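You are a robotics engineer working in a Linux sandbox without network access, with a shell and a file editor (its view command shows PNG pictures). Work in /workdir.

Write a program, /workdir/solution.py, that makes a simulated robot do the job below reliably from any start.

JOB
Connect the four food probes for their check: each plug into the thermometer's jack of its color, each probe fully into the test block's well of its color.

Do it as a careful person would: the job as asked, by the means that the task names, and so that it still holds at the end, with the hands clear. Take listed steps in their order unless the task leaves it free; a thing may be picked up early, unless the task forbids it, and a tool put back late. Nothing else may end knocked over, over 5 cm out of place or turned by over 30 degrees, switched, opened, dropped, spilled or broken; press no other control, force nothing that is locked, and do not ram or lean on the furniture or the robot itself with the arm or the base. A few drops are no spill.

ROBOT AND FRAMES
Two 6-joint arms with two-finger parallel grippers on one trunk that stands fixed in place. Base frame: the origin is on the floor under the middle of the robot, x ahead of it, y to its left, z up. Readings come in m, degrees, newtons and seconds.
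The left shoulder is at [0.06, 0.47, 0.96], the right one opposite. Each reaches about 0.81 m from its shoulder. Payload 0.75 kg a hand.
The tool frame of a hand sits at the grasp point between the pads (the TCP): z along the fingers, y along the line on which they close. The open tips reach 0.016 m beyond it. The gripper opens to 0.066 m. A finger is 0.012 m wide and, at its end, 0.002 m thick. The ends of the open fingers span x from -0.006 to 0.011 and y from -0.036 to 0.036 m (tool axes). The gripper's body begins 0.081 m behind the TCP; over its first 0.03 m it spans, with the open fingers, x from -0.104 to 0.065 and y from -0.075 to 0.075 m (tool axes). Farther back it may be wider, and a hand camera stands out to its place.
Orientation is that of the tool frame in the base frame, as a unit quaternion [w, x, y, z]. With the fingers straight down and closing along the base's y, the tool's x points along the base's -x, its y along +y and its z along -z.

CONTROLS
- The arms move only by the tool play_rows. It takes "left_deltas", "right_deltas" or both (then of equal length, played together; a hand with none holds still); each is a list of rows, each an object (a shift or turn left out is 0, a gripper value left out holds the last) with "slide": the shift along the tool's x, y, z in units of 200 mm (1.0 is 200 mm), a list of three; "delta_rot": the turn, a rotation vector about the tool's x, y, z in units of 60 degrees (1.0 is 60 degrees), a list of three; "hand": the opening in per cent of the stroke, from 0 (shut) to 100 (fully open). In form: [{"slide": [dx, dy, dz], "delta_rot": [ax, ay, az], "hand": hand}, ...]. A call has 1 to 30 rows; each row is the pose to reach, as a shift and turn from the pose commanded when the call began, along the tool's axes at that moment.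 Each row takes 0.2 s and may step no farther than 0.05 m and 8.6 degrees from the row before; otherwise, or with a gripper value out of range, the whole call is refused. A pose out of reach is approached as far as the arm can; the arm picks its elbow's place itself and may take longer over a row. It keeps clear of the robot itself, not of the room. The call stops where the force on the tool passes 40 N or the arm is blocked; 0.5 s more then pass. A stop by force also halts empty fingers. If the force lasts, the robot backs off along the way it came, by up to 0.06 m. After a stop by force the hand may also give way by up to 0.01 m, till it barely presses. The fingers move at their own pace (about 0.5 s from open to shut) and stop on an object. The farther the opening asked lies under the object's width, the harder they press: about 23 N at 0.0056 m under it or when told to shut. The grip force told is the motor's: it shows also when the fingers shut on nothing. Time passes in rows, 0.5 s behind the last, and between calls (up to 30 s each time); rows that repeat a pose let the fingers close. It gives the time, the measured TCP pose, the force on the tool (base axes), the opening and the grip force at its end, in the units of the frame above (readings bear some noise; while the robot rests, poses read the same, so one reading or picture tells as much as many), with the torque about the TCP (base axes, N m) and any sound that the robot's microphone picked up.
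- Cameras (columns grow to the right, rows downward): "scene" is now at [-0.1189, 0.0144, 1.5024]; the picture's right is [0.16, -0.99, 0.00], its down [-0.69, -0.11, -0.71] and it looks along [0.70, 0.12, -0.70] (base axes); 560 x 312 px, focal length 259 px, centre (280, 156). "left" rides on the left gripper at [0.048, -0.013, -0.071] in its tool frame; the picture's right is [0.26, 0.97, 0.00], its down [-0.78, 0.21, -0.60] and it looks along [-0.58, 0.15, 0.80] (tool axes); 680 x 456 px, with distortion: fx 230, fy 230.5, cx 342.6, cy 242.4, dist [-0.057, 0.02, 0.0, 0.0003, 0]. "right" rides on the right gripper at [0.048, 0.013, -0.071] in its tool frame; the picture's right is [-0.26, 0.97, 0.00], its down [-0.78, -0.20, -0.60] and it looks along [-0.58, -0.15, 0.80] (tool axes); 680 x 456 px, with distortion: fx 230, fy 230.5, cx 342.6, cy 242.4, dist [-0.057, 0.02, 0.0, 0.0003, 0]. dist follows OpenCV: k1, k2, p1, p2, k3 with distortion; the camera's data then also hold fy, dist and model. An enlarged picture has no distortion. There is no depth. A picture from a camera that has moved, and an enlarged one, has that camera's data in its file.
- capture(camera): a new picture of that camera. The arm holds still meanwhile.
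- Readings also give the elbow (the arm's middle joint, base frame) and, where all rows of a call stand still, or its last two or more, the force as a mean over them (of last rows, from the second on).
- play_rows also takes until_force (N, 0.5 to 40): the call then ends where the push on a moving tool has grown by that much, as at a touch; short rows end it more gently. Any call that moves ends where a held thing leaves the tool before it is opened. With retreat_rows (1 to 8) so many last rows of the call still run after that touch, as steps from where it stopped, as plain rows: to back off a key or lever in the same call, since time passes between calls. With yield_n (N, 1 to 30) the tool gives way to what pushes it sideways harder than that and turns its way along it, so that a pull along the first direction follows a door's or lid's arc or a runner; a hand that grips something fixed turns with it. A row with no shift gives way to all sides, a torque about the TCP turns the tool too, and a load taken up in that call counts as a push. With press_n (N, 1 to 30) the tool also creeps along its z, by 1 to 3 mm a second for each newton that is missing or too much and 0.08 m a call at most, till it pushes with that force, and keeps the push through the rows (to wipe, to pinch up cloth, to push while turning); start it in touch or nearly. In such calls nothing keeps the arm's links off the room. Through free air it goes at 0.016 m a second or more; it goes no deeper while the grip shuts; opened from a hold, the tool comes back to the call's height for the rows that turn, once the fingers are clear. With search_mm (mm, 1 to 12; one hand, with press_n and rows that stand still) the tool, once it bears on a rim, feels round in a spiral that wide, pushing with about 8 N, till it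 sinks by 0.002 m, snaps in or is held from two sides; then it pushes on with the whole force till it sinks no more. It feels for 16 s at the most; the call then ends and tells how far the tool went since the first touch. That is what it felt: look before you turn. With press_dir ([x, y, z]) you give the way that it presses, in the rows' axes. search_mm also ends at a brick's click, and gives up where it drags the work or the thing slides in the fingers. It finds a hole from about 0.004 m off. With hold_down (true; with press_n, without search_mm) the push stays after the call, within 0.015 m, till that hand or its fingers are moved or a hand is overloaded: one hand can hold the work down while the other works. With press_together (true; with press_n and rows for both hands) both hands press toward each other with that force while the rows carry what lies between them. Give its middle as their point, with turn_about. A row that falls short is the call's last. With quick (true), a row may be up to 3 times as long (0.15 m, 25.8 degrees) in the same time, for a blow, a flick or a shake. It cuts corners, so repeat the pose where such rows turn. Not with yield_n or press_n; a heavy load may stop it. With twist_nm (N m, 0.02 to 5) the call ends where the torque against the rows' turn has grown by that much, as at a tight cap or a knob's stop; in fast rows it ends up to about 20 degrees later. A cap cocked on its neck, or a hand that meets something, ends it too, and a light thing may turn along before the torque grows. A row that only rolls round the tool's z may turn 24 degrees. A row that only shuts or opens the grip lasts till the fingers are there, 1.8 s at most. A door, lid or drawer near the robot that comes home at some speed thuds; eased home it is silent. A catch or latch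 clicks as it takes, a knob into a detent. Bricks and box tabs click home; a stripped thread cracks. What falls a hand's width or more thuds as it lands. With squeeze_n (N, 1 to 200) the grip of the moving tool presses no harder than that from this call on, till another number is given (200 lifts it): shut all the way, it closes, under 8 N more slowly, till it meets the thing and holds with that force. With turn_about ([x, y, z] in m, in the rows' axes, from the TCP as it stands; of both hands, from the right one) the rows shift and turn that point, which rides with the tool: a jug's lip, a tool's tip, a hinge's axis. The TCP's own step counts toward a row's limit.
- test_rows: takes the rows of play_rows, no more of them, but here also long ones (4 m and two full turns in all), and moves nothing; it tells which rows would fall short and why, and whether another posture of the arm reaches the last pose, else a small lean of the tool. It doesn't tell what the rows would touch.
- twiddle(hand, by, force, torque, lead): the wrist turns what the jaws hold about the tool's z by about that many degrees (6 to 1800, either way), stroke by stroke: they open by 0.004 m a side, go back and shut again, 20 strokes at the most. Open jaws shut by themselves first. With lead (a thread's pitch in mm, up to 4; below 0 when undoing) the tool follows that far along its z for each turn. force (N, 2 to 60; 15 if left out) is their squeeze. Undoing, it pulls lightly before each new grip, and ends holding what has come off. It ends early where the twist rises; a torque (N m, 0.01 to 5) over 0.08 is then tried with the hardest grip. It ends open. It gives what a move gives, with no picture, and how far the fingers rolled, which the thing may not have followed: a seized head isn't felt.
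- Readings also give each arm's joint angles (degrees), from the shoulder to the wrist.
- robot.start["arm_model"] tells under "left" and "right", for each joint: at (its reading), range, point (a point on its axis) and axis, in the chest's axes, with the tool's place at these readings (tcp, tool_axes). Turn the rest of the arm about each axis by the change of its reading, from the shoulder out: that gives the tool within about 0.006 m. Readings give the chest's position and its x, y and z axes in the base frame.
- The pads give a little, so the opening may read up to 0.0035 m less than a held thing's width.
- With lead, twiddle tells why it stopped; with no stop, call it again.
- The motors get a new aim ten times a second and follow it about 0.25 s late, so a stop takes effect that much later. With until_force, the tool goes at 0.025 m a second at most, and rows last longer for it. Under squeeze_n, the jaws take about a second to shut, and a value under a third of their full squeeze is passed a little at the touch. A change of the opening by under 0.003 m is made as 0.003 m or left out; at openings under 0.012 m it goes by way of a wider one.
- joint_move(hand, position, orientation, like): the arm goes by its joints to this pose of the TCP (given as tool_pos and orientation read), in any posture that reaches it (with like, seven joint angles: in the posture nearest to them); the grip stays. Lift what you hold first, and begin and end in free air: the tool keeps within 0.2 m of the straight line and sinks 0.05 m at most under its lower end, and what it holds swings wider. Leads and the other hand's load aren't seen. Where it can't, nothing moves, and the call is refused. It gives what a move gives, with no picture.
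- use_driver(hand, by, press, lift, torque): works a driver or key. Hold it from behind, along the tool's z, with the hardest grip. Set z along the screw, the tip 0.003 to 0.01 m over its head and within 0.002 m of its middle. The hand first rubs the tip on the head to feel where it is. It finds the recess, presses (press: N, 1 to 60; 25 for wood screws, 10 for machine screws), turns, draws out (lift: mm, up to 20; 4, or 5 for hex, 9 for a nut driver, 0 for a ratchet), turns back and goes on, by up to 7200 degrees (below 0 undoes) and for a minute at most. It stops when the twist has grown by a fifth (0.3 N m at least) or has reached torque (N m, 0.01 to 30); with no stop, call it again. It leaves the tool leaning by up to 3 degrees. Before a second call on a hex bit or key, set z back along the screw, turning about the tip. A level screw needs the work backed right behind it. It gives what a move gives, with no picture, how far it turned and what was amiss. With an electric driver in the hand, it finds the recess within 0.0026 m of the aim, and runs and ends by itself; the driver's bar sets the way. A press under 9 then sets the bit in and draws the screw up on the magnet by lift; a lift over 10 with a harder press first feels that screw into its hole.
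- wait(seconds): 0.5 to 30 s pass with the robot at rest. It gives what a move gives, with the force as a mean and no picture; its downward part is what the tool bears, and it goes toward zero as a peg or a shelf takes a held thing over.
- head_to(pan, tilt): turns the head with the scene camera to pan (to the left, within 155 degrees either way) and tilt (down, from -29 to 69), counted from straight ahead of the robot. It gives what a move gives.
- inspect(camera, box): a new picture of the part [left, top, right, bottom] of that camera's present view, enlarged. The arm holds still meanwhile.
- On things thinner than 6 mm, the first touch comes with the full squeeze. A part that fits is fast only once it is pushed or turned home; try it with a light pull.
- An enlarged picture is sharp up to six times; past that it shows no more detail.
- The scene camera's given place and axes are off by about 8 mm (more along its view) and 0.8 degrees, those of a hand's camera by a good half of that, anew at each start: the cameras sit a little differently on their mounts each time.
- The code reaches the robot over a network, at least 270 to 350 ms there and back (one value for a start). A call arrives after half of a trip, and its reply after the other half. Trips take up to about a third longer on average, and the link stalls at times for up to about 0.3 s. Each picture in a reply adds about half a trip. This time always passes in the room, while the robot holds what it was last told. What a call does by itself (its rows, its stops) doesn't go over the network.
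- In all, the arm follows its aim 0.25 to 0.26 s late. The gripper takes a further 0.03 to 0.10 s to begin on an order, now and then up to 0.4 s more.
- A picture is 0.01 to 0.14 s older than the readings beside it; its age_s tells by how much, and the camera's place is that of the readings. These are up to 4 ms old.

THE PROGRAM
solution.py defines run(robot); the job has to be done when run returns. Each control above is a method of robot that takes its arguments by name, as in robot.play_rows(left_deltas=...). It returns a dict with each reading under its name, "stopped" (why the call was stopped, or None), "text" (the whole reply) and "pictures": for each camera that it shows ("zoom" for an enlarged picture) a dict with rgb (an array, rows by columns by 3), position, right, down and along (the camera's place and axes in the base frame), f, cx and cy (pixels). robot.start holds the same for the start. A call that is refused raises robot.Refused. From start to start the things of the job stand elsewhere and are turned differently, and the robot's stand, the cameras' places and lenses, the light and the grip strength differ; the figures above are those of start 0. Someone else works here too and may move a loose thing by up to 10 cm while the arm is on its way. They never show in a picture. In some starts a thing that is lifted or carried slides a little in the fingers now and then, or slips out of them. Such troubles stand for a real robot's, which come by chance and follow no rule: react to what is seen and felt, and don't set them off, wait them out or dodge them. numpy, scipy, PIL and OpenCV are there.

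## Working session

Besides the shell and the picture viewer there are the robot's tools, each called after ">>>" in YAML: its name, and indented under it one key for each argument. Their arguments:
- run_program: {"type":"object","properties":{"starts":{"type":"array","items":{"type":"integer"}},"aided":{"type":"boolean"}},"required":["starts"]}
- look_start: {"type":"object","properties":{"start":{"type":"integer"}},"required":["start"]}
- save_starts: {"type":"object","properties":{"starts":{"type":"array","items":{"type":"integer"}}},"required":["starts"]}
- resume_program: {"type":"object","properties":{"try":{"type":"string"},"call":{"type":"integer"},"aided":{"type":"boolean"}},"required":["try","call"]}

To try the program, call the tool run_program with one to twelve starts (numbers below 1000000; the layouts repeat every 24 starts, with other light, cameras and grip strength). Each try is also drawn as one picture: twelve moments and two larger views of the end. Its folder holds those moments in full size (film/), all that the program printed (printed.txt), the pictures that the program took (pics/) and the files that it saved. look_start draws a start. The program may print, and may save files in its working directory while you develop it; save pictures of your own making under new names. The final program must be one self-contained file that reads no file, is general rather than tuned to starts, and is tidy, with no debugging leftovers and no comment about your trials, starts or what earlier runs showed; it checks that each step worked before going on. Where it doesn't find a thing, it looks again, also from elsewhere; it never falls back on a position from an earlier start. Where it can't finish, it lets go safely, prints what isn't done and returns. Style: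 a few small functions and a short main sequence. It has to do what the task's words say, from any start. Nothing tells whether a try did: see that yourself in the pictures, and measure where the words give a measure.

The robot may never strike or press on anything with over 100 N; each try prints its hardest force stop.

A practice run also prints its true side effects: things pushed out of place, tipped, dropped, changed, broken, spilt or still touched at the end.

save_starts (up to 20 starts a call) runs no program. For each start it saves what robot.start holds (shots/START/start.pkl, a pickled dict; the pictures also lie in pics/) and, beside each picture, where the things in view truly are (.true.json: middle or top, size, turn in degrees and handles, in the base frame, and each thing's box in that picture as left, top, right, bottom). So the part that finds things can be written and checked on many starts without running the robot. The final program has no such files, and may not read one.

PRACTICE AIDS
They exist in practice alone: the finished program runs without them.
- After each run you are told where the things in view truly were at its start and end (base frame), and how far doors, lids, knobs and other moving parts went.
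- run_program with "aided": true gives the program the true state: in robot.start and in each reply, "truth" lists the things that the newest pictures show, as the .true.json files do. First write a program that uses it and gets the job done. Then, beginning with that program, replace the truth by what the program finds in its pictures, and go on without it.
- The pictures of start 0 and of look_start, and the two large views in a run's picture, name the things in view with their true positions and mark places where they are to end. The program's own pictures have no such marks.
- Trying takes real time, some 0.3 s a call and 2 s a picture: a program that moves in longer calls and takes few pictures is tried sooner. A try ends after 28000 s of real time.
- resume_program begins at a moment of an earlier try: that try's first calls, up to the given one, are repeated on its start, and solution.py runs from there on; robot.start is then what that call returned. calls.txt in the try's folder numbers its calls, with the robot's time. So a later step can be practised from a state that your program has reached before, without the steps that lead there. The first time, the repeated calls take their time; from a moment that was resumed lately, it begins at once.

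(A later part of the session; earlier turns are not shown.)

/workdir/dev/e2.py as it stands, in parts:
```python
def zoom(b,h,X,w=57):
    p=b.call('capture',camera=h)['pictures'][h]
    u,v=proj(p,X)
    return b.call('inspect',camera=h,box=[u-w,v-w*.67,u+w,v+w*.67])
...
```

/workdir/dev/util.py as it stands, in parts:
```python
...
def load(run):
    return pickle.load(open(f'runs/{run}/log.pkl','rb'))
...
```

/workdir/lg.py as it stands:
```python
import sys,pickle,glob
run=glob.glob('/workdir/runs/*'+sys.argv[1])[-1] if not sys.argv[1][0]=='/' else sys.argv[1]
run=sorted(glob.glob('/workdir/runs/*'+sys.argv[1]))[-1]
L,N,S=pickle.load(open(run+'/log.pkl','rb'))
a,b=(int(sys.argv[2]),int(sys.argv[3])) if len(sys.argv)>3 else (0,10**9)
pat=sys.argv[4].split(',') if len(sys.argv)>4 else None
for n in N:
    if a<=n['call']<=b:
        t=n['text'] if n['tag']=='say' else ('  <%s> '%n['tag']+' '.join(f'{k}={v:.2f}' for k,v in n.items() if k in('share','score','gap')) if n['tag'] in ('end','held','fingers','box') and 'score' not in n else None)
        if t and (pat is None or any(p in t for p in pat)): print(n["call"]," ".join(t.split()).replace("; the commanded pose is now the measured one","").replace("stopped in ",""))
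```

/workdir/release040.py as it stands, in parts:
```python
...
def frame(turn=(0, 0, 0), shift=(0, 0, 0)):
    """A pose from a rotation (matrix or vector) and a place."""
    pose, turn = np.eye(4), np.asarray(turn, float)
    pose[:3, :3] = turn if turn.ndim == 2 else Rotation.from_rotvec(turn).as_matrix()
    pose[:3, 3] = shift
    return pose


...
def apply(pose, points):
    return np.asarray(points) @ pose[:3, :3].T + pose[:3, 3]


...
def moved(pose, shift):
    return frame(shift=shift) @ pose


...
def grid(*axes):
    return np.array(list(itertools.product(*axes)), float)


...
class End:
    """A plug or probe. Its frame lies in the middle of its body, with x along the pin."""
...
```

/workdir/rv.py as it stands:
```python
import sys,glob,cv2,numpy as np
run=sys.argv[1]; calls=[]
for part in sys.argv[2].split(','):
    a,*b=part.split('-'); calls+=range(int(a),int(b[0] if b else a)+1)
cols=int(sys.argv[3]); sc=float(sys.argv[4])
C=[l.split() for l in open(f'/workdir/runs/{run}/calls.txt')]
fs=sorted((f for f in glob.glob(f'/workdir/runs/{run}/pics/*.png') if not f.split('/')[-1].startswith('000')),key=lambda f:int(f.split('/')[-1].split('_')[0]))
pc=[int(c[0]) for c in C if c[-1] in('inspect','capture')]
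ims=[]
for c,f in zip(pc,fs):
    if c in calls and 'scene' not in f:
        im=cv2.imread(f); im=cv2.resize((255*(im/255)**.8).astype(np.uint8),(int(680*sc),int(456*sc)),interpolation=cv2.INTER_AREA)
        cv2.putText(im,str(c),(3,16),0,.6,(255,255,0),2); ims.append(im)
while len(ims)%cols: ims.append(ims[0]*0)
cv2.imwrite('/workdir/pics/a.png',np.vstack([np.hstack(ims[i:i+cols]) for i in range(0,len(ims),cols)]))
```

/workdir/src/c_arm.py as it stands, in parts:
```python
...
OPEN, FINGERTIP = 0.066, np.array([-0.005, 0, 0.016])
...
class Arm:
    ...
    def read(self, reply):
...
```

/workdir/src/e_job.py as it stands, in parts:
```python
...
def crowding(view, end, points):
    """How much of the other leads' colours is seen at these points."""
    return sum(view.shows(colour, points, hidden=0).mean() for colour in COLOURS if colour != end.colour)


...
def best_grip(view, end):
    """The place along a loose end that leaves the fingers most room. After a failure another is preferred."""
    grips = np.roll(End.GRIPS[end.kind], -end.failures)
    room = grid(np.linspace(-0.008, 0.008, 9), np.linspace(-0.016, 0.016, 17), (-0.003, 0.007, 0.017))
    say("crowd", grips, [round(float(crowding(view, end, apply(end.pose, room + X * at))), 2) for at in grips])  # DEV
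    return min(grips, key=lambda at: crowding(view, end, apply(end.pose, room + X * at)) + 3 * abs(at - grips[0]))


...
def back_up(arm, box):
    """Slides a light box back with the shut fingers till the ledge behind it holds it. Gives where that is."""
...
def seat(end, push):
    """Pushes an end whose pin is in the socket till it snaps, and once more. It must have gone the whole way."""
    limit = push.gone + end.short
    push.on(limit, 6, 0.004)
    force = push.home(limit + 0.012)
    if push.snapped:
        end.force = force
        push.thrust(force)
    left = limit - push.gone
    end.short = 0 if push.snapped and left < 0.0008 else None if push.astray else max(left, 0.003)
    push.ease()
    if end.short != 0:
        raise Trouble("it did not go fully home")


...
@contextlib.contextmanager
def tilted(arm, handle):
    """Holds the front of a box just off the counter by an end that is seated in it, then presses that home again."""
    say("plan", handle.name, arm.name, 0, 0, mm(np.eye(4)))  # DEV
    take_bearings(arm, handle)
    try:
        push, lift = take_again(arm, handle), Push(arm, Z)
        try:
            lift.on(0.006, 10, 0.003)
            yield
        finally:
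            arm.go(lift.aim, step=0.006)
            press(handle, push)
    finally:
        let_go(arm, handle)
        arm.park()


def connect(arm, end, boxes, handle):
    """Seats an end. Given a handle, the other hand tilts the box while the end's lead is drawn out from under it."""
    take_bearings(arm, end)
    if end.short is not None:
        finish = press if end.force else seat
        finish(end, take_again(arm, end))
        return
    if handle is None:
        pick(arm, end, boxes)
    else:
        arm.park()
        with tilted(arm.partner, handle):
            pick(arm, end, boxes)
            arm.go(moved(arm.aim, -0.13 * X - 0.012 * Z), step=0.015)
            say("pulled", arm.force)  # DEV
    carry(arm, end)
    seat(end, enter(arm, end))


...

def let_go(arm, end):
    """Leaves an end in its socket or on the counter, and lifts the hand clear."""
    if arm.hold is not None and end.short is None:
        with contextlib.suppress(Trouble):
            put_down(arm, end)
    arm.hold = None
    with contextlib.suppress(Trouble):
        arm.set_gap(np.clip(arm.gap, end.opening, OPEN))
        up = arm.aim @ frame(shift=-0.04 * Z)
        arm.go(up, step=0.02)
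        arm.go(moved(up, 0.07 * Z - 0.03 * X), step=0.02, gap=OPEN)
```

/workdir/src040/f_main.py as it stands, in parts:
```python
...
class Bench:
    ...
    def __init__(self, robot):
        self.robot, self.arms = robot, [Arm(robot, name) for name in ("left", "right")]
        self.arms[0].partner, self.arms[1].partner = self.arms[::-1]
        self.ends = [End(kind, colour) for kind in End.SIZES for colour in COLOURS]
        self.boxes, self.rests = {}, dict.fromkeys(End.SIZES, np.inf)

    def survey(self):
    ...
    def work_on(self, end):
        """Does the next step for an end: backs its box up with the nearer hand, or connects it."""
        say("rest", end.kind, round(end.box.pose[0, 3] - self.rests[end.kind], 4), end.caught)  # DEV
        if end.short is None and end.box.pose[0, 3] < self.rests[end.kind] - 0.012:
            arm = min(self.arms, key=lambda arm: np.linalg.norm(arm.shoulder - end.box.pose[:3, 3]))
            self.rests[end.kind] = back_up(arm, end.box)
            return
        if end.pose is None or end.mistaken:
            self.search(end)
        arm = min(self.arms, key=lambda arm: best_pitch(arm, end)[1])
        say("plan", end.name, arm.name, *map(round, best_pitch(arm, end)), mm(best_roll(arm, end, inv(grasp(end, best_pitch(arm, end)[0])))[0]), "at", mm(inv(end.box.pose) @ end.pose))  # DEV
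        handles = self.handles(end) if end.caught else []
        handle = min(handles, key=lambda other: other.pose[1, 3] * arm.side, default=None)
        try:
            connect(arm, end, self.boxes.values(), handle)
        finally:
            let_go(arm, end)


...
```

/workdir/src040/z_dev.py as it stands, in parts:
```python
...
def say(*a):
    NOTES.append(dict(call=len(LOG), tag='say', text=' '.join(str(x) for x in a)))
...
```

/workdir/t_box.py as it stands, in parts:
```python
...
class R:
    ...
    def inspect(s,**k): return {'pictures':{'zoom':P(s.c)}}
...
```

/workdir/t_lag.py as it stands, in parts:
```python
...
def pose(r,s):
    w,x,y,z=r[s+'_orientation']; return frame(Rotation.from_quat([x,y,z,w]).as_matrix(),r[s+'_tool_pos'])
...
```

View /workdir/pics/a.png

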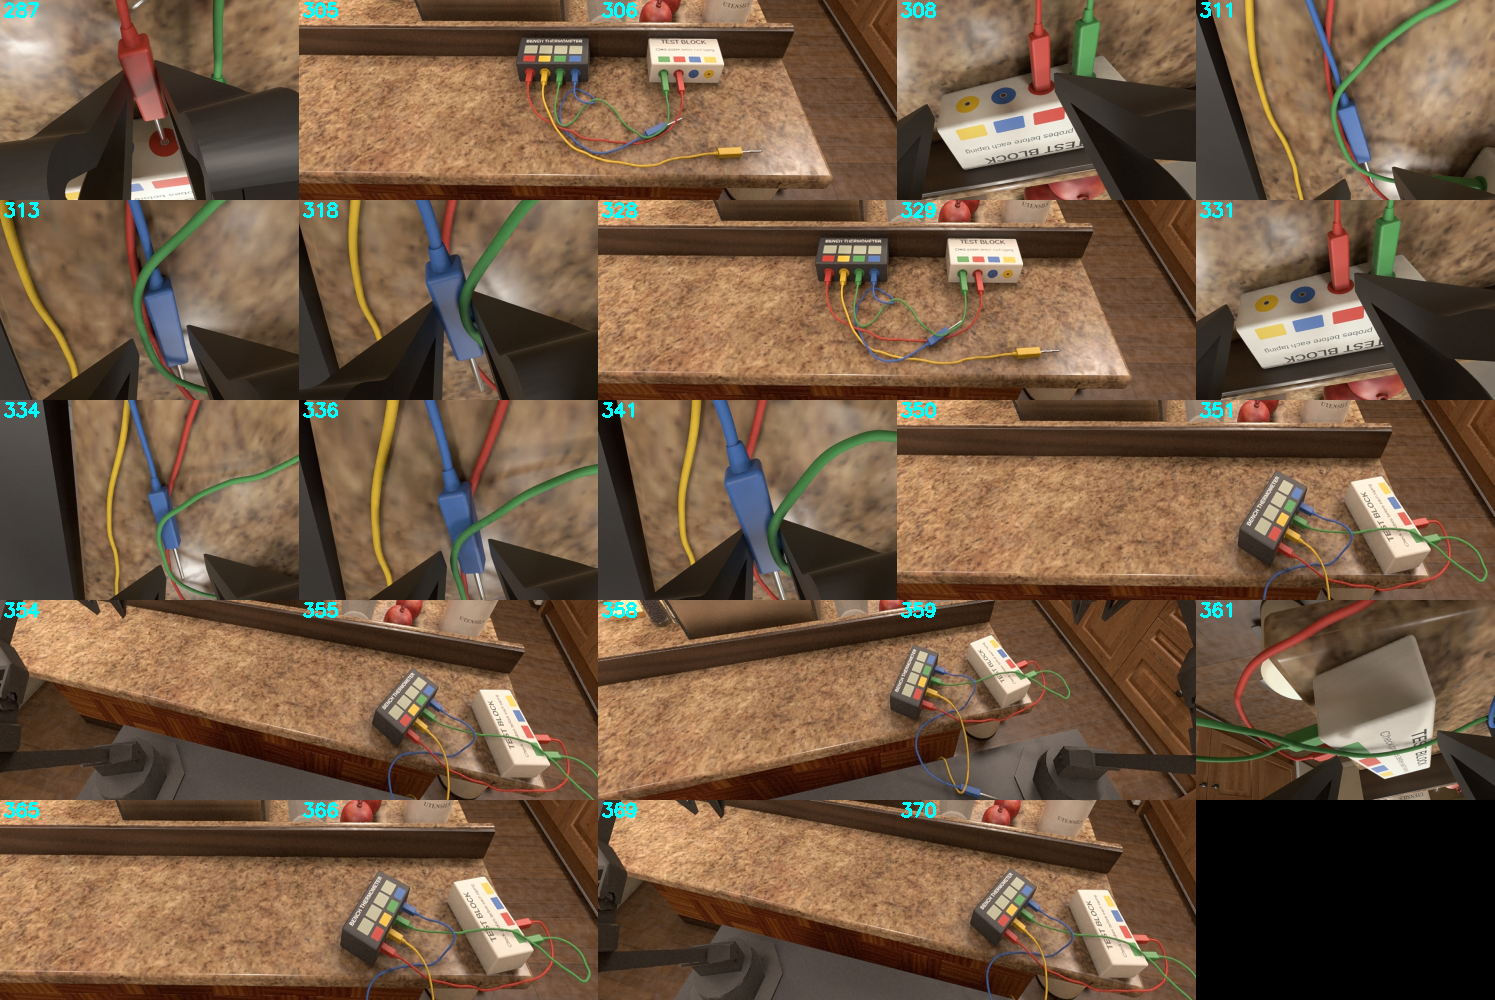

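```bash
cd /workdir && python3 - <<'E'
import pickle
L,N,S=pickle.load(open('runs/044_start291/log.pkl','rb'))
rows={}
for i in range(339,348):
    n,k,r=L[i]
    print(i+1,n,len(k.get('right_deltas',[])),r.get('right_tool_pos'),r.get('right_finger_gap'),r.get('right_ft_force'))
    rows[i+1]=k.get('right_deltas')
open('solution.py','w').write(f'''
def run(robot):
    for rows in {[rows[c] for c in (344,345,346)]!r}:
        robot.inspect(camera="right", box=[120, 100, 560, 395])
        robot.inspect(camera="scene", box=[270, 140, 410, 218])
        robot.play_rows(right_deltas=rows)
    robot.inspect(camera="right", box=[120, 100, 560, 395])
    robot.inspect(camera="scene", box=[270, 140, 410, 218])
''')
E
```

```text
340 play_rows 6 [0.2888, -0.0586, 0.9655] 0.0129 [1.5, -11.0, -3.6]
341 inspect 0 None None None
342 play_rows 3 [0.2822, -0.0524, 0.9431] 0.0129 [5.4, 2.9, 0.4]
343 play_rows 2 [0.2832, -0.0533, 0.9308] 0.0129 [5.1, 3.8, 0.4]
344 play_rows 3 [0.2824, -0.0529, 0.9309] 0.0249 [3.3, 2.8, -0.4]
345 play_rows 2 [0.2828, -0.0532, 0.9628] 0.0252 [3.5, -2.6, -3.6]
346 play_rows 4 [0.2694, -0.0591, 1.0242] 0.0661 [6.0, -3.4, -8.3]
347 play_rows 14 [0.2392, -0.5121, 1.1452] 0.0661 [-1.9, 0.8, -3.5]
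348 head_to 0 [0.2389, -0.5129, 1.1462] 0.0661 [-1.3, 0.8, -2.9]
```

>>> resume_program:
  try: "044_start291"
  call: 343

```text
start 291: the program ran to its end; ended at 544 s after 11 calls; force stops 0; side effects: probe green lead is still touched; picture: runs/045_start291/film.png
truly, at the start (base frame, m): yellow lead middle [0.264, 0.003, 0.913]; yellow plug middle [0.262, 0.253, 0.916], turned -70.0 degrees; yellow probe middle [0.266, -0.274, 0.917], turned -149.0 degrees; blue lead middle [0.334, 0.099, 0.913]; blue plug middle [0.331, 0.342, 0.916], turned -100.0 degrees; blue probe middle [0.319, -0.171, 0.917], turned -147.0 degrees; red lead middle [0.348, -0.063, 0.914]; red plug middle [0.321, 0.183, 0.916], turned -116.0 degrees; red probe middle [0.335, -0.337, 0.917], turned -11.0 degrees; green lead middle [0.395, 0.028, 0.913]; green plug middle [0.413, 0.277, 0.916], turned -64.0 degrees; green probe middle [0.374, -0.248, 0.917], turned -107.0 degrees; bench thermometer middle [0.458, 0.117, 0.938], turned -92.0 degrees; test block middle [0.467, -0.2, 0.938], turned -93.0 degrees; pomegranate middle [0.6, -0.145, 0.954], turned -90.0 degrees; measuring jug middle [0.625, -0.01, 0.982], turned 20.0 degrees
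truly, at the end (base frame, m): yellow lead middle [0.283, -0.016, 0.917]; yellow plug middle [0.424, 0.133, 0.94], turned 8.0 degrees; yellow probe middle [0.267, -0.28, 0.917], turned 157.0 degrees; blue lead middle [0.324, 0.054, 0.919]; blue plug middle [0.424, 0.061, 0.94], turned -93.0 degrees; blue probe middle [0.29, -0.062, 0.923], turned -11.0 degrees; red lead middle [0.309, 0.006, 0.921]; red plug middle [0.424, 0.169, 0.94], turned -65.0 degrees; red probe middle [0.398, -0.143, 0.94], turned 133.0 degrees; green lead middle [0.335, 0.01, 0.959]; green plug middle [0.424, 0.098, 0.94], turned -76.0 degrees; green probe middle [0.405, -0.108, 0.94], turned -21.0 degrees; test block middle [0.44, -0.17, 0.938], turned -101.0 degrees; bench thermometer middle [0.474, 0.115, 0.938], turned -90.0 degrees; pomegranate middle [0.6, -0.145, 0.954], turned -90.0 degrees; measuring jug middle [0.625, -0.01, 0.982], turned 20.0 degrees
truly, parts that move: steel roll-top box lid turns from 0 (shut) to 78 (open) degrees: -0 at the start, -0 to -0 on the way, -0 at the end
```

```bash
cd /workdir && python3 - <<'E'
import glob,cv2,numpy as np
fs=[f for f in sorted(glob.glob('runs/045_start291/pics/*zoom.png'))][-8:]
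ims=[cv2.resize((255*(cv2.imread(f)/255)**.7).astype(np.uint8),(420,282),interpolation=cv2.INTER_AREA) for f in fs]
cv2.imwrite('pics/a.png',np.vstack([np.hstack(ims[0::2]),np.hstack(ims[1::2])]))
E
```

```text
(no output)
```

View /workdir/pics/a.png

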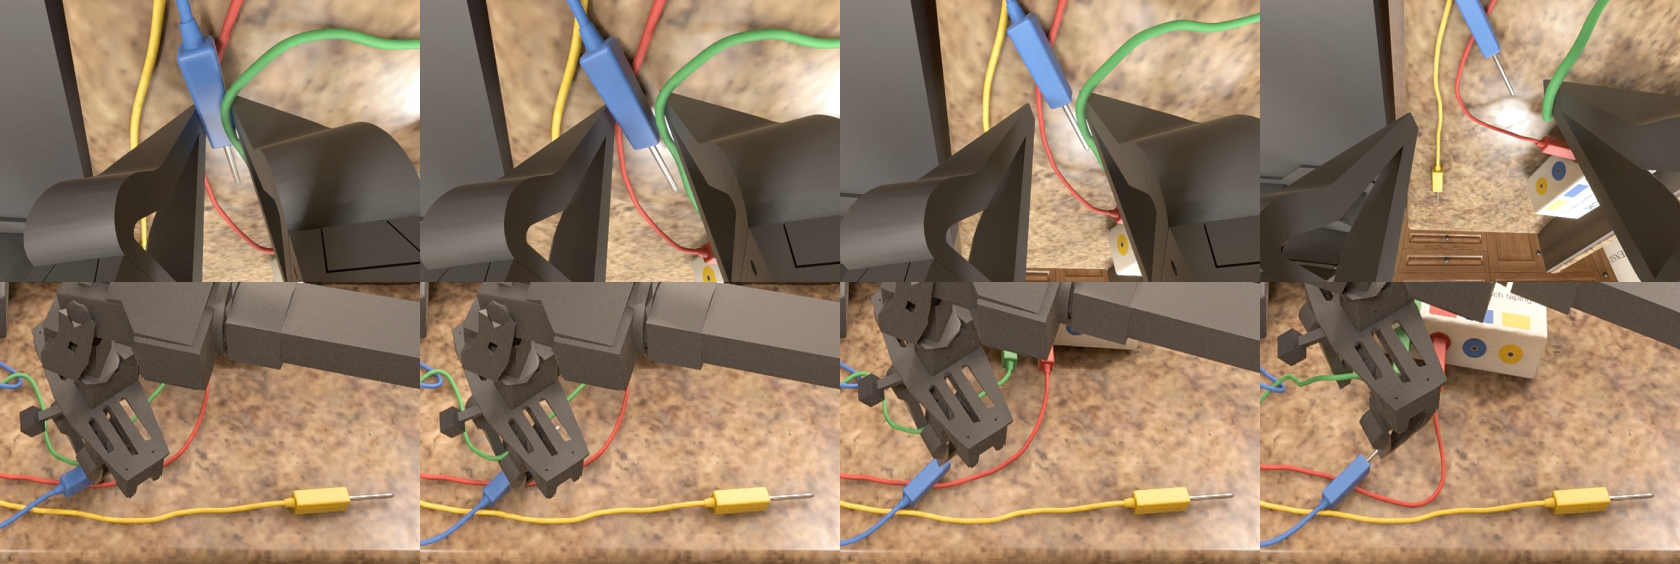

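```bash
cd /workdir && cat > t_cr.py <<'E'
import pickle,glob,re
rows=[]
for run in sorted(glob.glob('runs/03[79]_*')+glob.glob('runs/04[14]_*')):
    L,N,S=pickle.load(open(run+'/log.pkl','rb')); cur=None
    for n in N:
        if n['tag']!='say': continue
        t=' '.join(n['text'].split()); w=t.split()
        if w[0]=='plan' and 'at' in w:
            v=re.findall(r'-?\d+\.?\d*',t.split('at')[-1]); cur=dict(run=run[5:],lay=int(run.split('start')[1])%24,call=n['call'],name=w[1]+' '+w[2],at=[round(float(x)) for x in (v[0],v[1],v[5])],cr=None,res='')
            rows.append(cur)
        elif cur and w[0]=='crowd': cur['cr']=[float(x) for x in re.findall(r'-?\d+\.?\d*',t.split('] [')[1])]
        elif cur and w[0]=='TROUBLE' and not cur['res']: cur['res']=' '.join(w[3:9])
R=[r for r in rows if r['cr']]
print(len(R))
for r in sorted(R,key=lambda r:-min(r['cr']))[:32]: print(r['run'],r['lay'],r['call'],r['name'],r['at'],min(r['cr']),max(r['cr']),r['res'])
E
python3 t_cr.py; python3 lg.py 044_start207 385 470 "plan,TROUBLE,STOP,thrust,push,ease,pin [" | cut -c1-105 | tail -62
```

```text
313
044_start267 3 280 green probe [-83, -29, -94] 0.22 0.39 
041_start243 3 295 blue probe [-124, 82, -69] 0.17 0.19 stopped in row 1 (right hand):
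044_start291 3 306 blue probe [-125, 86, -66] 0.17 0.21 another lead is caught on it
044_start267 3 263 green probe [-81, -29, -100] 0.15 0.35 stopped in row 1 (right hand):
041_start243 3 319 blue probe [-120, 76, -69] 0.13 0.14 another lead is caught on it
039_start161 17 350 blue probe [-161, 48, -97] 0.12 0.21 
041_start177 9 306 yellow probe [-156, -28, -70] 0.12 0.18 
044_start201 9 304 yellow probe [-152, -34, -64] 0.12 0.21 something lies in the fingers' way
044_start209 17 320 blue probe [-168, 55, -90] 0.11 0.13 
039_start166 22 255 green probe [-98, -29, -93] 0.1 0.2 
041_start243 3 394 blue probe [-142, 116, -69] 0.1 0.13 
044_start291 3 329 blue probe [-137, 119, -56] 0.1 0.21 another lead is caught on it
037_start155 11 36 blue plug [-128, 125, 84] 0.09 0.11 
039_start156 12 312 blue probe [-130, 37, -72] 0.07 0.17 
039_start159 15 225 green probe [-46, -80, -75] 0.05 0.13 
039_start162 18 260 yellow probe [-177, -40, -60] 0.05 0.1 
039_start164 20 320 blue probe [-102, 10, -109] 0.05 0.21 
039_start167 23 38 blue plug [-140, 141, 87] 0.04 0.06 
044_start204 12 307 blue probe [-134, 34, -74] 0.04 0.17 
044_start207 15 230 green probe [-45, -81, -80] 0.04 0.11 it did not go fully home
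037_start145 1 221 green probe [-58, -45, -106] 0.03 0.16 
037_start147 3 300 blue probe [-138, 84, -50] 0.03 0.16 
037_start154 10 141 yellow plug [-73, 58, 79] 0.02 0.02 
044_start202 10 245 green probe [-60, -114, -108] 0.02 0.11 
037_start144 0 215 green probe [-93, -12, -87] 0.01 0.06 
037_start148 4 219 green probe [-40, -68, -108] 0.01 0.01 
037_start150 6 81 green plug [-47, 178, 89] 0.01 0.01 
037_start150 6 230 green probe [-58, -71, -109] 0.01 0.12 
037_start153 9 80 green plug [-30, 225, 88] 0.01 0.01 
037_start154 10 251 green probe [-60, -130, -110] 0.01 0.05 
039_start156 12 223 green probe [-58, -78, -90] 0.01 0.01 
039_start157 13 218 green probe [-57, -91, -96] 0.01 0.02 
385 push [13.4 -0.6 -0.5] [-0.2 -0.6 -1.1] 0.171
386 push [16.6 -0.9 -0.3] [-3.6 -2.1 0. ] 0.167
387 push [18.6 -0.7 -0.7] [-9.5 -3.6 2.4] 0.164
387 thrust 15
388 push [29.4 -7.6 -0.7] [-6. -1.1 -1. ] 0.162
388 thrust 15
389 push [32.3 -9.1 -2. ] [-18.1 -8.7 5.8] 0.154
390 ease [32. -9.1 -2. ] [-3. -2. 9.1]
395 TROUBLE blue probe it did not go fully home
407 push [4.4 0.1 0.4] [-0.2 -0.1 -0.1] 0.265
408 push [ 6.4 2.1 -0.6] [-3.7 0.3 0.1] 0.262
409 push [ 7. 3.9 -0.4] [-6.9 0.7 1.6] 0.26
410 push [8.6 5. 0.2] [-6.5 1. 0.1] 0.259
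411 push [12.9 2.1 2.1] [-6.5 1. 0.6] 0.257
412 push [15.4 3.1 -0.1] [-7.9 -0.5 1.4] 0.255
413 push [18.4 3.6 0.9] [-7.5 2.2 1. ] 0.253
414 push [21.9 3.2 1.5] [-6.2 0.3 0.1] 0.251
415 push [24.5 5.2 1.1] [-7.3 0.6 0.3] 0.248
416 push [24.7 6.1 -0.1] [-8.7 1.9 0.9] 0.246
417 push [29.2 2.7 1.3] [-6.4 1.4 1.4] 0.246
418 push [31.7 3.8 0.9] [-8.6 1. 1.2] 0.243
419 push [36. 2.7 1.8] [-5.4 2.1 1.2] 0.241
420 push [38. 4.3 -0.1] [-8.3 1.1 1.4] 0.238
421 push [41.3 4.2 1.7] [-6.9 1.4 0.1] 0.236
422 push [43.2 5.3 1.6] [-7.6 1.1 0.8] 0.234
423 push [45.3 5.5 2.5] [-7.1 1. -0.3] 0.233
424 push [47.1 5.9 1.7] [-8.5 1.3 1.6] 0.231
425 push [48.8 6.5 1.8] [-9.1 0.2 -0.5] 0.23
426 push [50. 5.7 1.1] [-8.6 1.1 0.5] 0.228
427 push [50.7 6.3 1. ] [-13.2 -0.3 3.9] 0.227
428 push [56.3 0.1 2.2] [-12.4 -1.3 2.6] 0.226
429 push [62.1 -4.4 1.4] [-14.9 -4.6 3.1] 0.222
430 push [65.8 -6.3 1.9] [-26.6 -10.3 6.9] 0.217
431 ease [65.5 -6. 2. ] [-7.8 -3.3 7.5]
443 plan blue probe right 12 0 [0. 0. 0.] [0. 0. 0.] at [-27.8 -20.4 -23. ] [ 0. 0. -2.3]
468 TROUBLE blue probe its socket does not show
```

```bash
cd /workdir && python3 lg.py 044_start207 215 700 "plan,TROUBLE,rest" | cut -c1-100; python3 lg.py 044_start207 372 386 "pin [" | cut -c1-60;  python3 lg.py 044_start207 485 545 "TROUBLE,STOP,thrust,push,ease,pin [" | cut -c1-80 | grep -v "^[0-9]* push \[[0-9]\.\|^[0-9]* push \[1[0-9]\." | head -48; python3 rv.py 044_start207 368-404,440-445,470-480 6 0.36
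```

```text
230 rest probe 0.0014 False
230 plan green probe right 12 0 [0. 0. 0.] [0. 0. 0.] at [-45. -81. -23.] [ 0. 0. -80.3]
271 TROUBLE green probe it did not go fully home
276 rest probe 0.0014 False
276 plan green probe right 12 0 [0. 0. 0.] [0. 0. 0.] at [-46.9 54. 0. ] [0. 0. 0.]
300 rest probe 0.0014 False
300 plan red probe right 12 0 [0. 0. 0.] [0. 0. 0.] at [-66.6 30.9 -23. ] [ 0. 0. -17.4]
312 TROUBLE red probe something lies in the fingers' way
317 rest probe -0.0091 False
317 plan red probe right 12 0 [0. 0. 0.] [0. 0. 0.] at [-67.7 13.3 -23. ] [ 0. 0. -7.]
361 rest probe -0.0074 False
361 plan blue probe right 12 0 [0. 0. 0.] [0. 0. 0.] at [-125.9 -31.8 -23. ] [ 0. 0. -23.3]
395 TROUBLE blue probe it did not go fully home
400 rest probe -0.0558 False
437 rest probe -0.0007 False
443 plan blue probe right 12 0 [0. 0. 0.] [0. 0. 0.] at [-27.8 -20.4 -23. ] [ 0. 0. -2.3]
468 TROUBLE blue probe its socket does not show
473 rest probe -0.0543 False
508 rest probe -0.0006 False
508 plan yellow probe right 12 0 [0. 0. 0.] [0. 0. 0.] at [-182.1 -4.2 -23. ] [ 0. 0. -59.4]
552 rest probe -0.0006 False
552 plan blue probe right 12 0 [0. 0. 0.] [0. 0. 0.] at [-26.9 -27.8 -23. ] [ 0. 0. -2.4]
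591 TROUBLE blue probe it did not go fully home
596 rest probe -0.0351 False
596 plan blue probe right 12 0 [0. 0. 0.] [0. 0. 0.] at [-28. -18. 0.] [0. 0. 0.]
609 TROUBLE blue probe it did not go fully home
614 rest probe -0.017 False
614 plan blue probe right 12 0 [0. 0. 0.] [0. 0. 0.] at [-28. -18. 0.] [0. 0. 0.]
628 TROUBLE blue probe it did not go fully home
633 rest probe -0.0034 False
633 plan blue probe right 12 0 [0. 0. 0.] [0. 0. 0.] at [-28. -18. 0.] [0. 0. 0.]
649 TROUBLE blue probe it did not go fully home
377 pin [-16.8 8. 9.2] [-0.1 -0.3 0.3] slip [ 0.1 0. -0.1] [
379 pin [-6.8 -0.1 3.9] [ 0. -0. -0.3] slip [ 0.1 -0. -0.1] 
384 pin [ 8.8 -0.1 -0.3] [ 0.2 0. -0.3] slip [-0. -0. 0.] [0
486 push [23.3 3.4 0.3] [-5.3 -0.3 0.1] 0.246
487 push [25.1 5. -0.8] [-7.1 0.1 0.1] 0.243
488 push [29.9 3. 1.1] [-5.1 0.5 -0.4] 0.241
489 push [32. 4.5 -0.2] [-7.6 0.4 0. ] 0.239
490 push [36.9 2.7 0.2] [-6.2 -0.4 0. ] 0.236
491 push [40.2 4.7 0.2] [-7. 0.5 -0.9] 0.233
492 push [44.1 3.7 -0.1] [-5.9 1.2 -0.8] 0.231
493 push [46.7 5.4 -0.4] [-6.9 0.8 -0.4] 0.228
494 push [50.6 4.2 0.6] [-6.1 -0.2 0.2] 0.226
495 push [53.1 5.8 -0.4] [-7.7 1.7 0.2] 0.223
496 push [55.3 7.3 0.3] [-8.2 0.7 -0.6] 0.221
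497 push [58.6 6.4 0.2] [-6.5 -0.6 -1.1] 0.219
498 push [60.4 7.2 -0.8] [-7.7 -0.1 0.1] 0.217
499 push [60.7 7.9 -0.9] [-12.6 -2.1 0.7] 0.216
500 push [62.4 5.9 -0.8] [-12.5 -2.6 0.8] 0.215
501 push [64.1 4.8 -0.5] [-18.4 -3.1 0.2] 0.213
502 ease [63.7 5.5 -0.4] [-7.2 -5.4 3.8]
525 pin [-18. 6.8 13.5] [ 0.3 -1. 0.3] slip [ 0.1 0. -0. ] [ 0.1 -0.2 0.1] 0.93 
527 pin [-6.5 0.8 4. ] [-0.2 -0.4 -0.1] slip [ 0.3 -0.1 -0.4] [-0.2 -0.4 -0.2] 0
529 pin [-7. -0.5 4.4] [ 0.1 -0.4 -0.2] slip [0. 0. 0.] [-0.1 -0.1 0. ] 0.89 0.7
531 push [ 1.7 0. -0.3] [ 0.9 -0.6 1. ] 0.204
534 pin [ 8.8 0. -0.2] [ 0.3 -0.4 -0.2] slip [ 0. -0. -0.] [-0.1 -0.1 0. ] 0.95 
537 thrust 15
538 push [25.8 -0.2 0.2] [-5.9 -0.9 -2. ] 0.185
538 thrust 15
539 push [27.8 0.4 -0.5] [-12.3 -2.6 4. ] 0.18
539 thrust 20
540 push [33.7 0.1 -0.6] [-8.6 -1.1 1.3] 0.178
540 thrust 20
541 push [39.6 -0.1 -0.3] [-5.2 -1.4 -1.6] 0.173
541 thrust 20
542 push [46. 0. -0.7] [-5.1 0.3 2.3] snap 0.169
542 thrust 20
543 push [47.2 -0.2 -1.1] [-16. -4.2 6.3] 0.163
544 ease [46.9 -0.2 -1.2] [-2.2 -0.7 8.2]
```

View /workdir/pics/a.png

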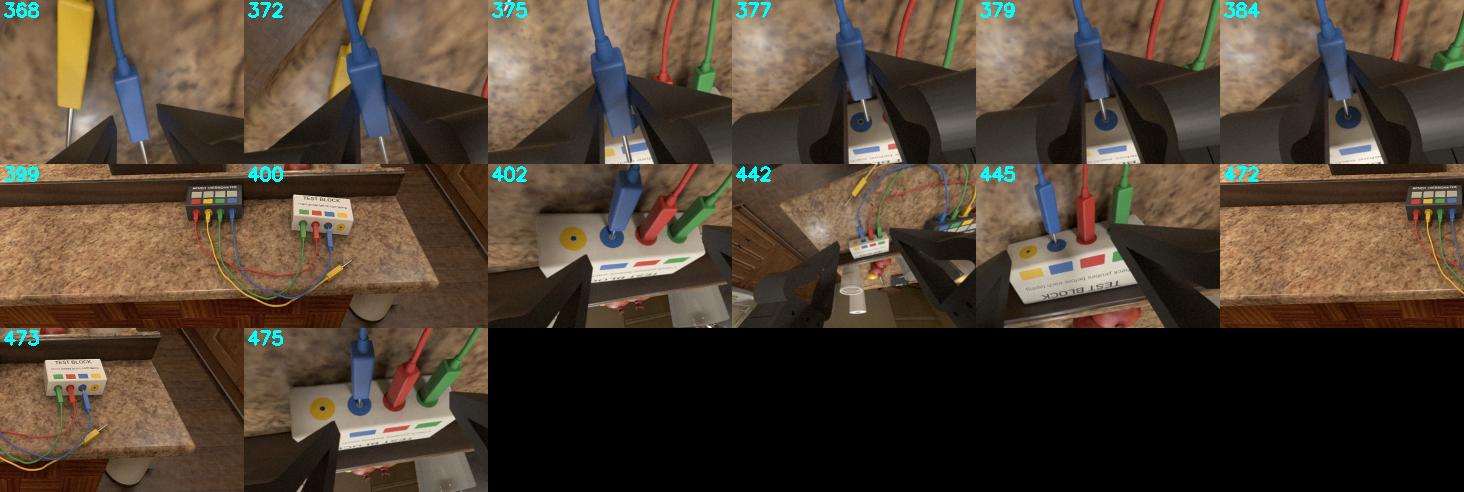

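```bash
cd /workdir && python3 - <<'E'
import pickle,glob,numpy as np
first=[];later=[]
for run in sorted(glob.glob('runs/03[79]_*')+glob.glob('runs/04[14]_*')):
    if '291' in run or '207' in run: continue
    L,N,S=pickle.load(open(run+'/log.pkl','rb')); prev={}
    for n in N:
        if n['tag']=='say' and n['text'].startswith('rest'):
            _,k,v,_=n['text'].split(); v=float(v)
            if np.isfinite(v):
                (first if prev.get(k,-1)<-0.012 else later).append((round(v*1e3,1),run[5:],n['call']))
            prev[k]=v
print('right after',len(first),[x[0] for x in sorted(first)[:8]],[x[0] for x in sorted(first)[-4:]]); print('later',len(later),sorted(later)[:10])
E
cat > solution.py <<'E'
import numpy as np
from scipy.spatial.transform import Rotation
def run(robot):
    w,x,y,z=robot.start["right_orientation"]; R=Rotation.from_quat([x,y,z,w]).as_matrix()
    def go(v,n,hand=None):
        v=R.T@np.array(v)
        r=robot.play_rows(right_deltas=[{"slide":(v*(i+1)/n/0.2).tolist(),**({"hand":hand} if hand else {})} for i in range(n)])
        print(r["right_ft_force"])
        robot.inspect(camera="right", box=[120, 100, 560, 395])
    go(-0.03*R[:,2],2)
    go([0.085,0.0,0.025],5)
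    go([0,0,0.055],3,100)
    go([-0.03,-0.05,0.02],3,100)
E
```

```text
right after 72 [-5.0, -4.1, -2.8, -2.6, -1.8, -1.6, -0.3, -0.3] [4.6, 4.9, 4.9, 5.3]
later 224 [(-5.1, '044_start202', 84), (-5.1, '044_start202', 128), (-5.1, '044_start202', 171), (-4.6, '044_start267', 322), (-4.1, '037_start154', 86), (-4.1, '037_start154', 141), (-4.0, '037_start154', 179), (-2.9, '041_start243', 295), (-2.9, '041_start243', 319), (-2.9, '041_start243', 394)]
```

>>> resume_program:
  try: "044_start291"
  call: 344

```text
start 291: the program ran to its end; ended at 545 s after 8 calls; force stops 0; side effects: none; picture: runs/046_start291/film.png
truly, at the start (base frame, m): yellow lead middle [0.264, 0.003, 0.913]; yellow plug middle [0.262, 0.253, 0.916], turned -70.0 degrees; yellow probe middle [0.266, -0.274, 0.917], turned -149.0 degrees; blue lead middle [0.334, 0.099, 0.913]; blue plug middle [0.331, 0.342, 0.916], turned -100.0 degrees; blue probe middle [0.319, -0.171, 0.917], turned -147.0 degrees; red lead middle [0.348, -0.063, 0.914]; red plug middle [0.321, 0.183, 0.916], turned -116.0 degrees; red probe middle [0.335, -0.337, 0.917], turned -11.0 degrees; green lead middle [0.395, 0.028, 0.913]; green plug middle [0.413, 0.277, 0.916], turned -64.0 degrees; green probe middle [0.374, -0.248, 0.917], turned -107.0 degrees; bench thermometer middle [0.458, 0.117, 0.938], turned -92.0 degrees; test block middle [0.467, -0.2, 0.938], turned -93.0 degrees; pomegranate middle [0.6, -0.145, 0.954], turned -90.0 degrees; measuring jug middle [0.625, -0.01, 0.982], turned 20.0 degrees
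truly, at the end (base frame, m): yellow lead middle [0.283, -0.016, 0.917]; yellow plug middle [0.424, 0.133, 0.94], turned 8.0 degrees; yellow probe middle [0.267, -0.28, 0.917], turned 175.0 degrees; blue lead middle [0.328, 0.056, 0.919]; blue plug middle [0.424, 0.061, 0.94], turned -93.0 degrees; blue probe middle [0.294, -0.062, 0.922], turned 3.0 degrees; red lead middle [0.316, 0.001, 0.92]; red plug middle [0.424, 0.169, 0.94], turned -65.0 degrees; red probe middle [0.424, -0.174, 0.94], turned 164.0 degrees; green lead middle [0.352, -0.011, 0.926]; green plug middle [0.424, 0.098, 0.94], turned -76.0 degrees; green probe middle [0.426, -0.138, 0.94], turned -92.0 degrees; test block middle [0.468, -0.195, 0.938], turned -94.0 degrees; bench thermometer middle [0.474, 0.115, 0.938], turned -90.0 degrees; measuring jug middle [0.625, -0.01, 0.982], turned 20.0 degrees; pomegranate middle [0.685, -0.185, 0.955], turned -20.0 degrees
[2.5, -2.3, -2.6]
[-3.8, -5.5, -2.7]
[-5.3, -6.6, -3.4]
[4.0, 6.4, 2.3]
```

```bash
cd /workdir && python3 - <<'E'
import glob,cv2,numpy as np
fs=[f for f in sorted(glob.glob('runs/046_start291/pics/*zoom.png'))][-4:]
ims=[cv2.resize((255*(cv2.imread(f)/255)**.7).astype(np.uint8),(330,222),interpolation=cv2.INTER_AREA) for f in fs]
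cv2.imwrite('pics/a.png',np.hstack(ims))
E
```

```text
(no output)
```

View /workdir/pics/a.png

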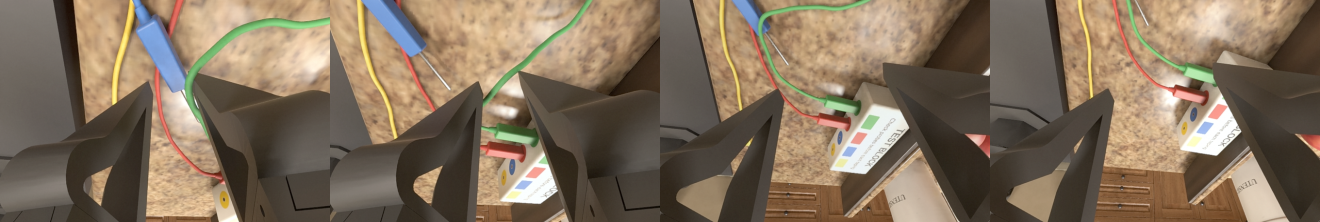

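```bash
cd /workdir && python3 - <<'E'
def sub(f,a,b):
    s=open(f).read(); assert s.count(a)==1,(f,a,s.count(a)); open(f,'w').write(s.replace(a,b))
J,M='src/e_job.py','src/f_main.py'
sub(J,'''    say("crowd",''','''    top = grid(np.linspace(-0.009, 0.009, 10), np.linspace(-0.005, 0.005, 5), [end.width / 2 + 0.002])
    say("top", [round(float(crowding(view, end, apply(end.pose, top + X * at))), 2) for at in grips])  # DEV
    say("crowd",''')
sub(J,'''    return min(grips, key=lambda at: crowding(view, end, apply(end.pose, room + X * at)) + 3 * abs(at - grips[0]))
''','''    return min(grips, key=lambda at: 3 * abs(at - grips[0])
               + sum(crowding(view, end, apply(end.pose, points + X * at)) for points in (room, top)))
''')
sub(J,'''else None if push.astray else max(left, 0.003)''','''else max(left, 0.003)''')
sub(J,'''def let_go(arm, end):
    """Leaves an end in its socket or on the counter, and lifts the hand clear."""
''','''def let_go(arm, end, boxes):
    """Leaves an end in its socket or on the counter, and lifts the hand clear.

    From the counter the hand rises toward the boxes, so that a lead that lies round a finger goes slack and drops.
    """
''')
sub(J,'''        up = arm.aim @ frame(shift=-0.04 * Z)
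        arm.go(up, step=0.02)
        arm.go(moved(up, 0.07 * Z - 0.03 * X), step=0.02, gap=OPEN)
''','''        up, away = arm.aim @ frame(shift=-0.04 * Z), -0.03 * X
        arm.go(up, step=0.02)
        if end.short is None:
            away = (np.mean([box.pose[:3, 3] for box in boxes], 0) - 0.06 * X - arm.pose[:3, 3]) * [1, 0.4, 0]
            away *= 0.09 / max(np.linalg.norm(away), 0.09)
            arm.go(moved(up, 0.02 * Z + away), step=0.02)
        arm.go(moved(up, 0.07 * Z + away), step=0.02, gap=OPEN)
''')
sub(J,'def tilted(arm, handle):','def tilted(arm, handle, boxes):')
sub(J,'let_go(arm, handle)','let_go(arm, handle, boxes)')
sub(J,'tilted(arm.partner, handle)','tilted(arm.partner, handle, boxes)')
sub(M,'let_go(arm, end)','let_go(arm, end, self.boxes.values())')
sub(M,'''        if end.short is None and end.box.pose[0, 3] < self.rests[end.kind] - 0.012:
''','''        if end.box.pose[0, 3] < self.rests[end.kind]:
''')
sub(M,'''back_up(arm, end.box)
            return
''','''back_up(arm, end.box) - 0.012
            return
        self.rests[end.kind] = max(self.rests[end.kind], end.box.pose[0, 3] - 0.005)
''')
sub(M,'''        self.boxes, self.rests = {}, dict.fromkeys(End.SIZES, np.inf)
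''','''        self.boxes = {}
        self.rests = dict.fromkeys(End.SIZES, np.inf)  # how far back a box has to stand to bear on the ledge
''')
E
./build.sh && python3 -c "import ast;ast.parse(open('/workdir/solution.py').read())"; grep -n "astray" src/*.py | cut -c1-150
```

```text
src/c_arm.py:193:        self.gone, self.snapped, self.astray = 0, False, False
src/c_arm.py:203:        self.astray = np.linalg.norm(shift - self.gone * self.way) > 0.006
src/c_arm.py:228:        while self.gone < distance and force <= min(most, 55) and not (self.snapped or self.astray):
```

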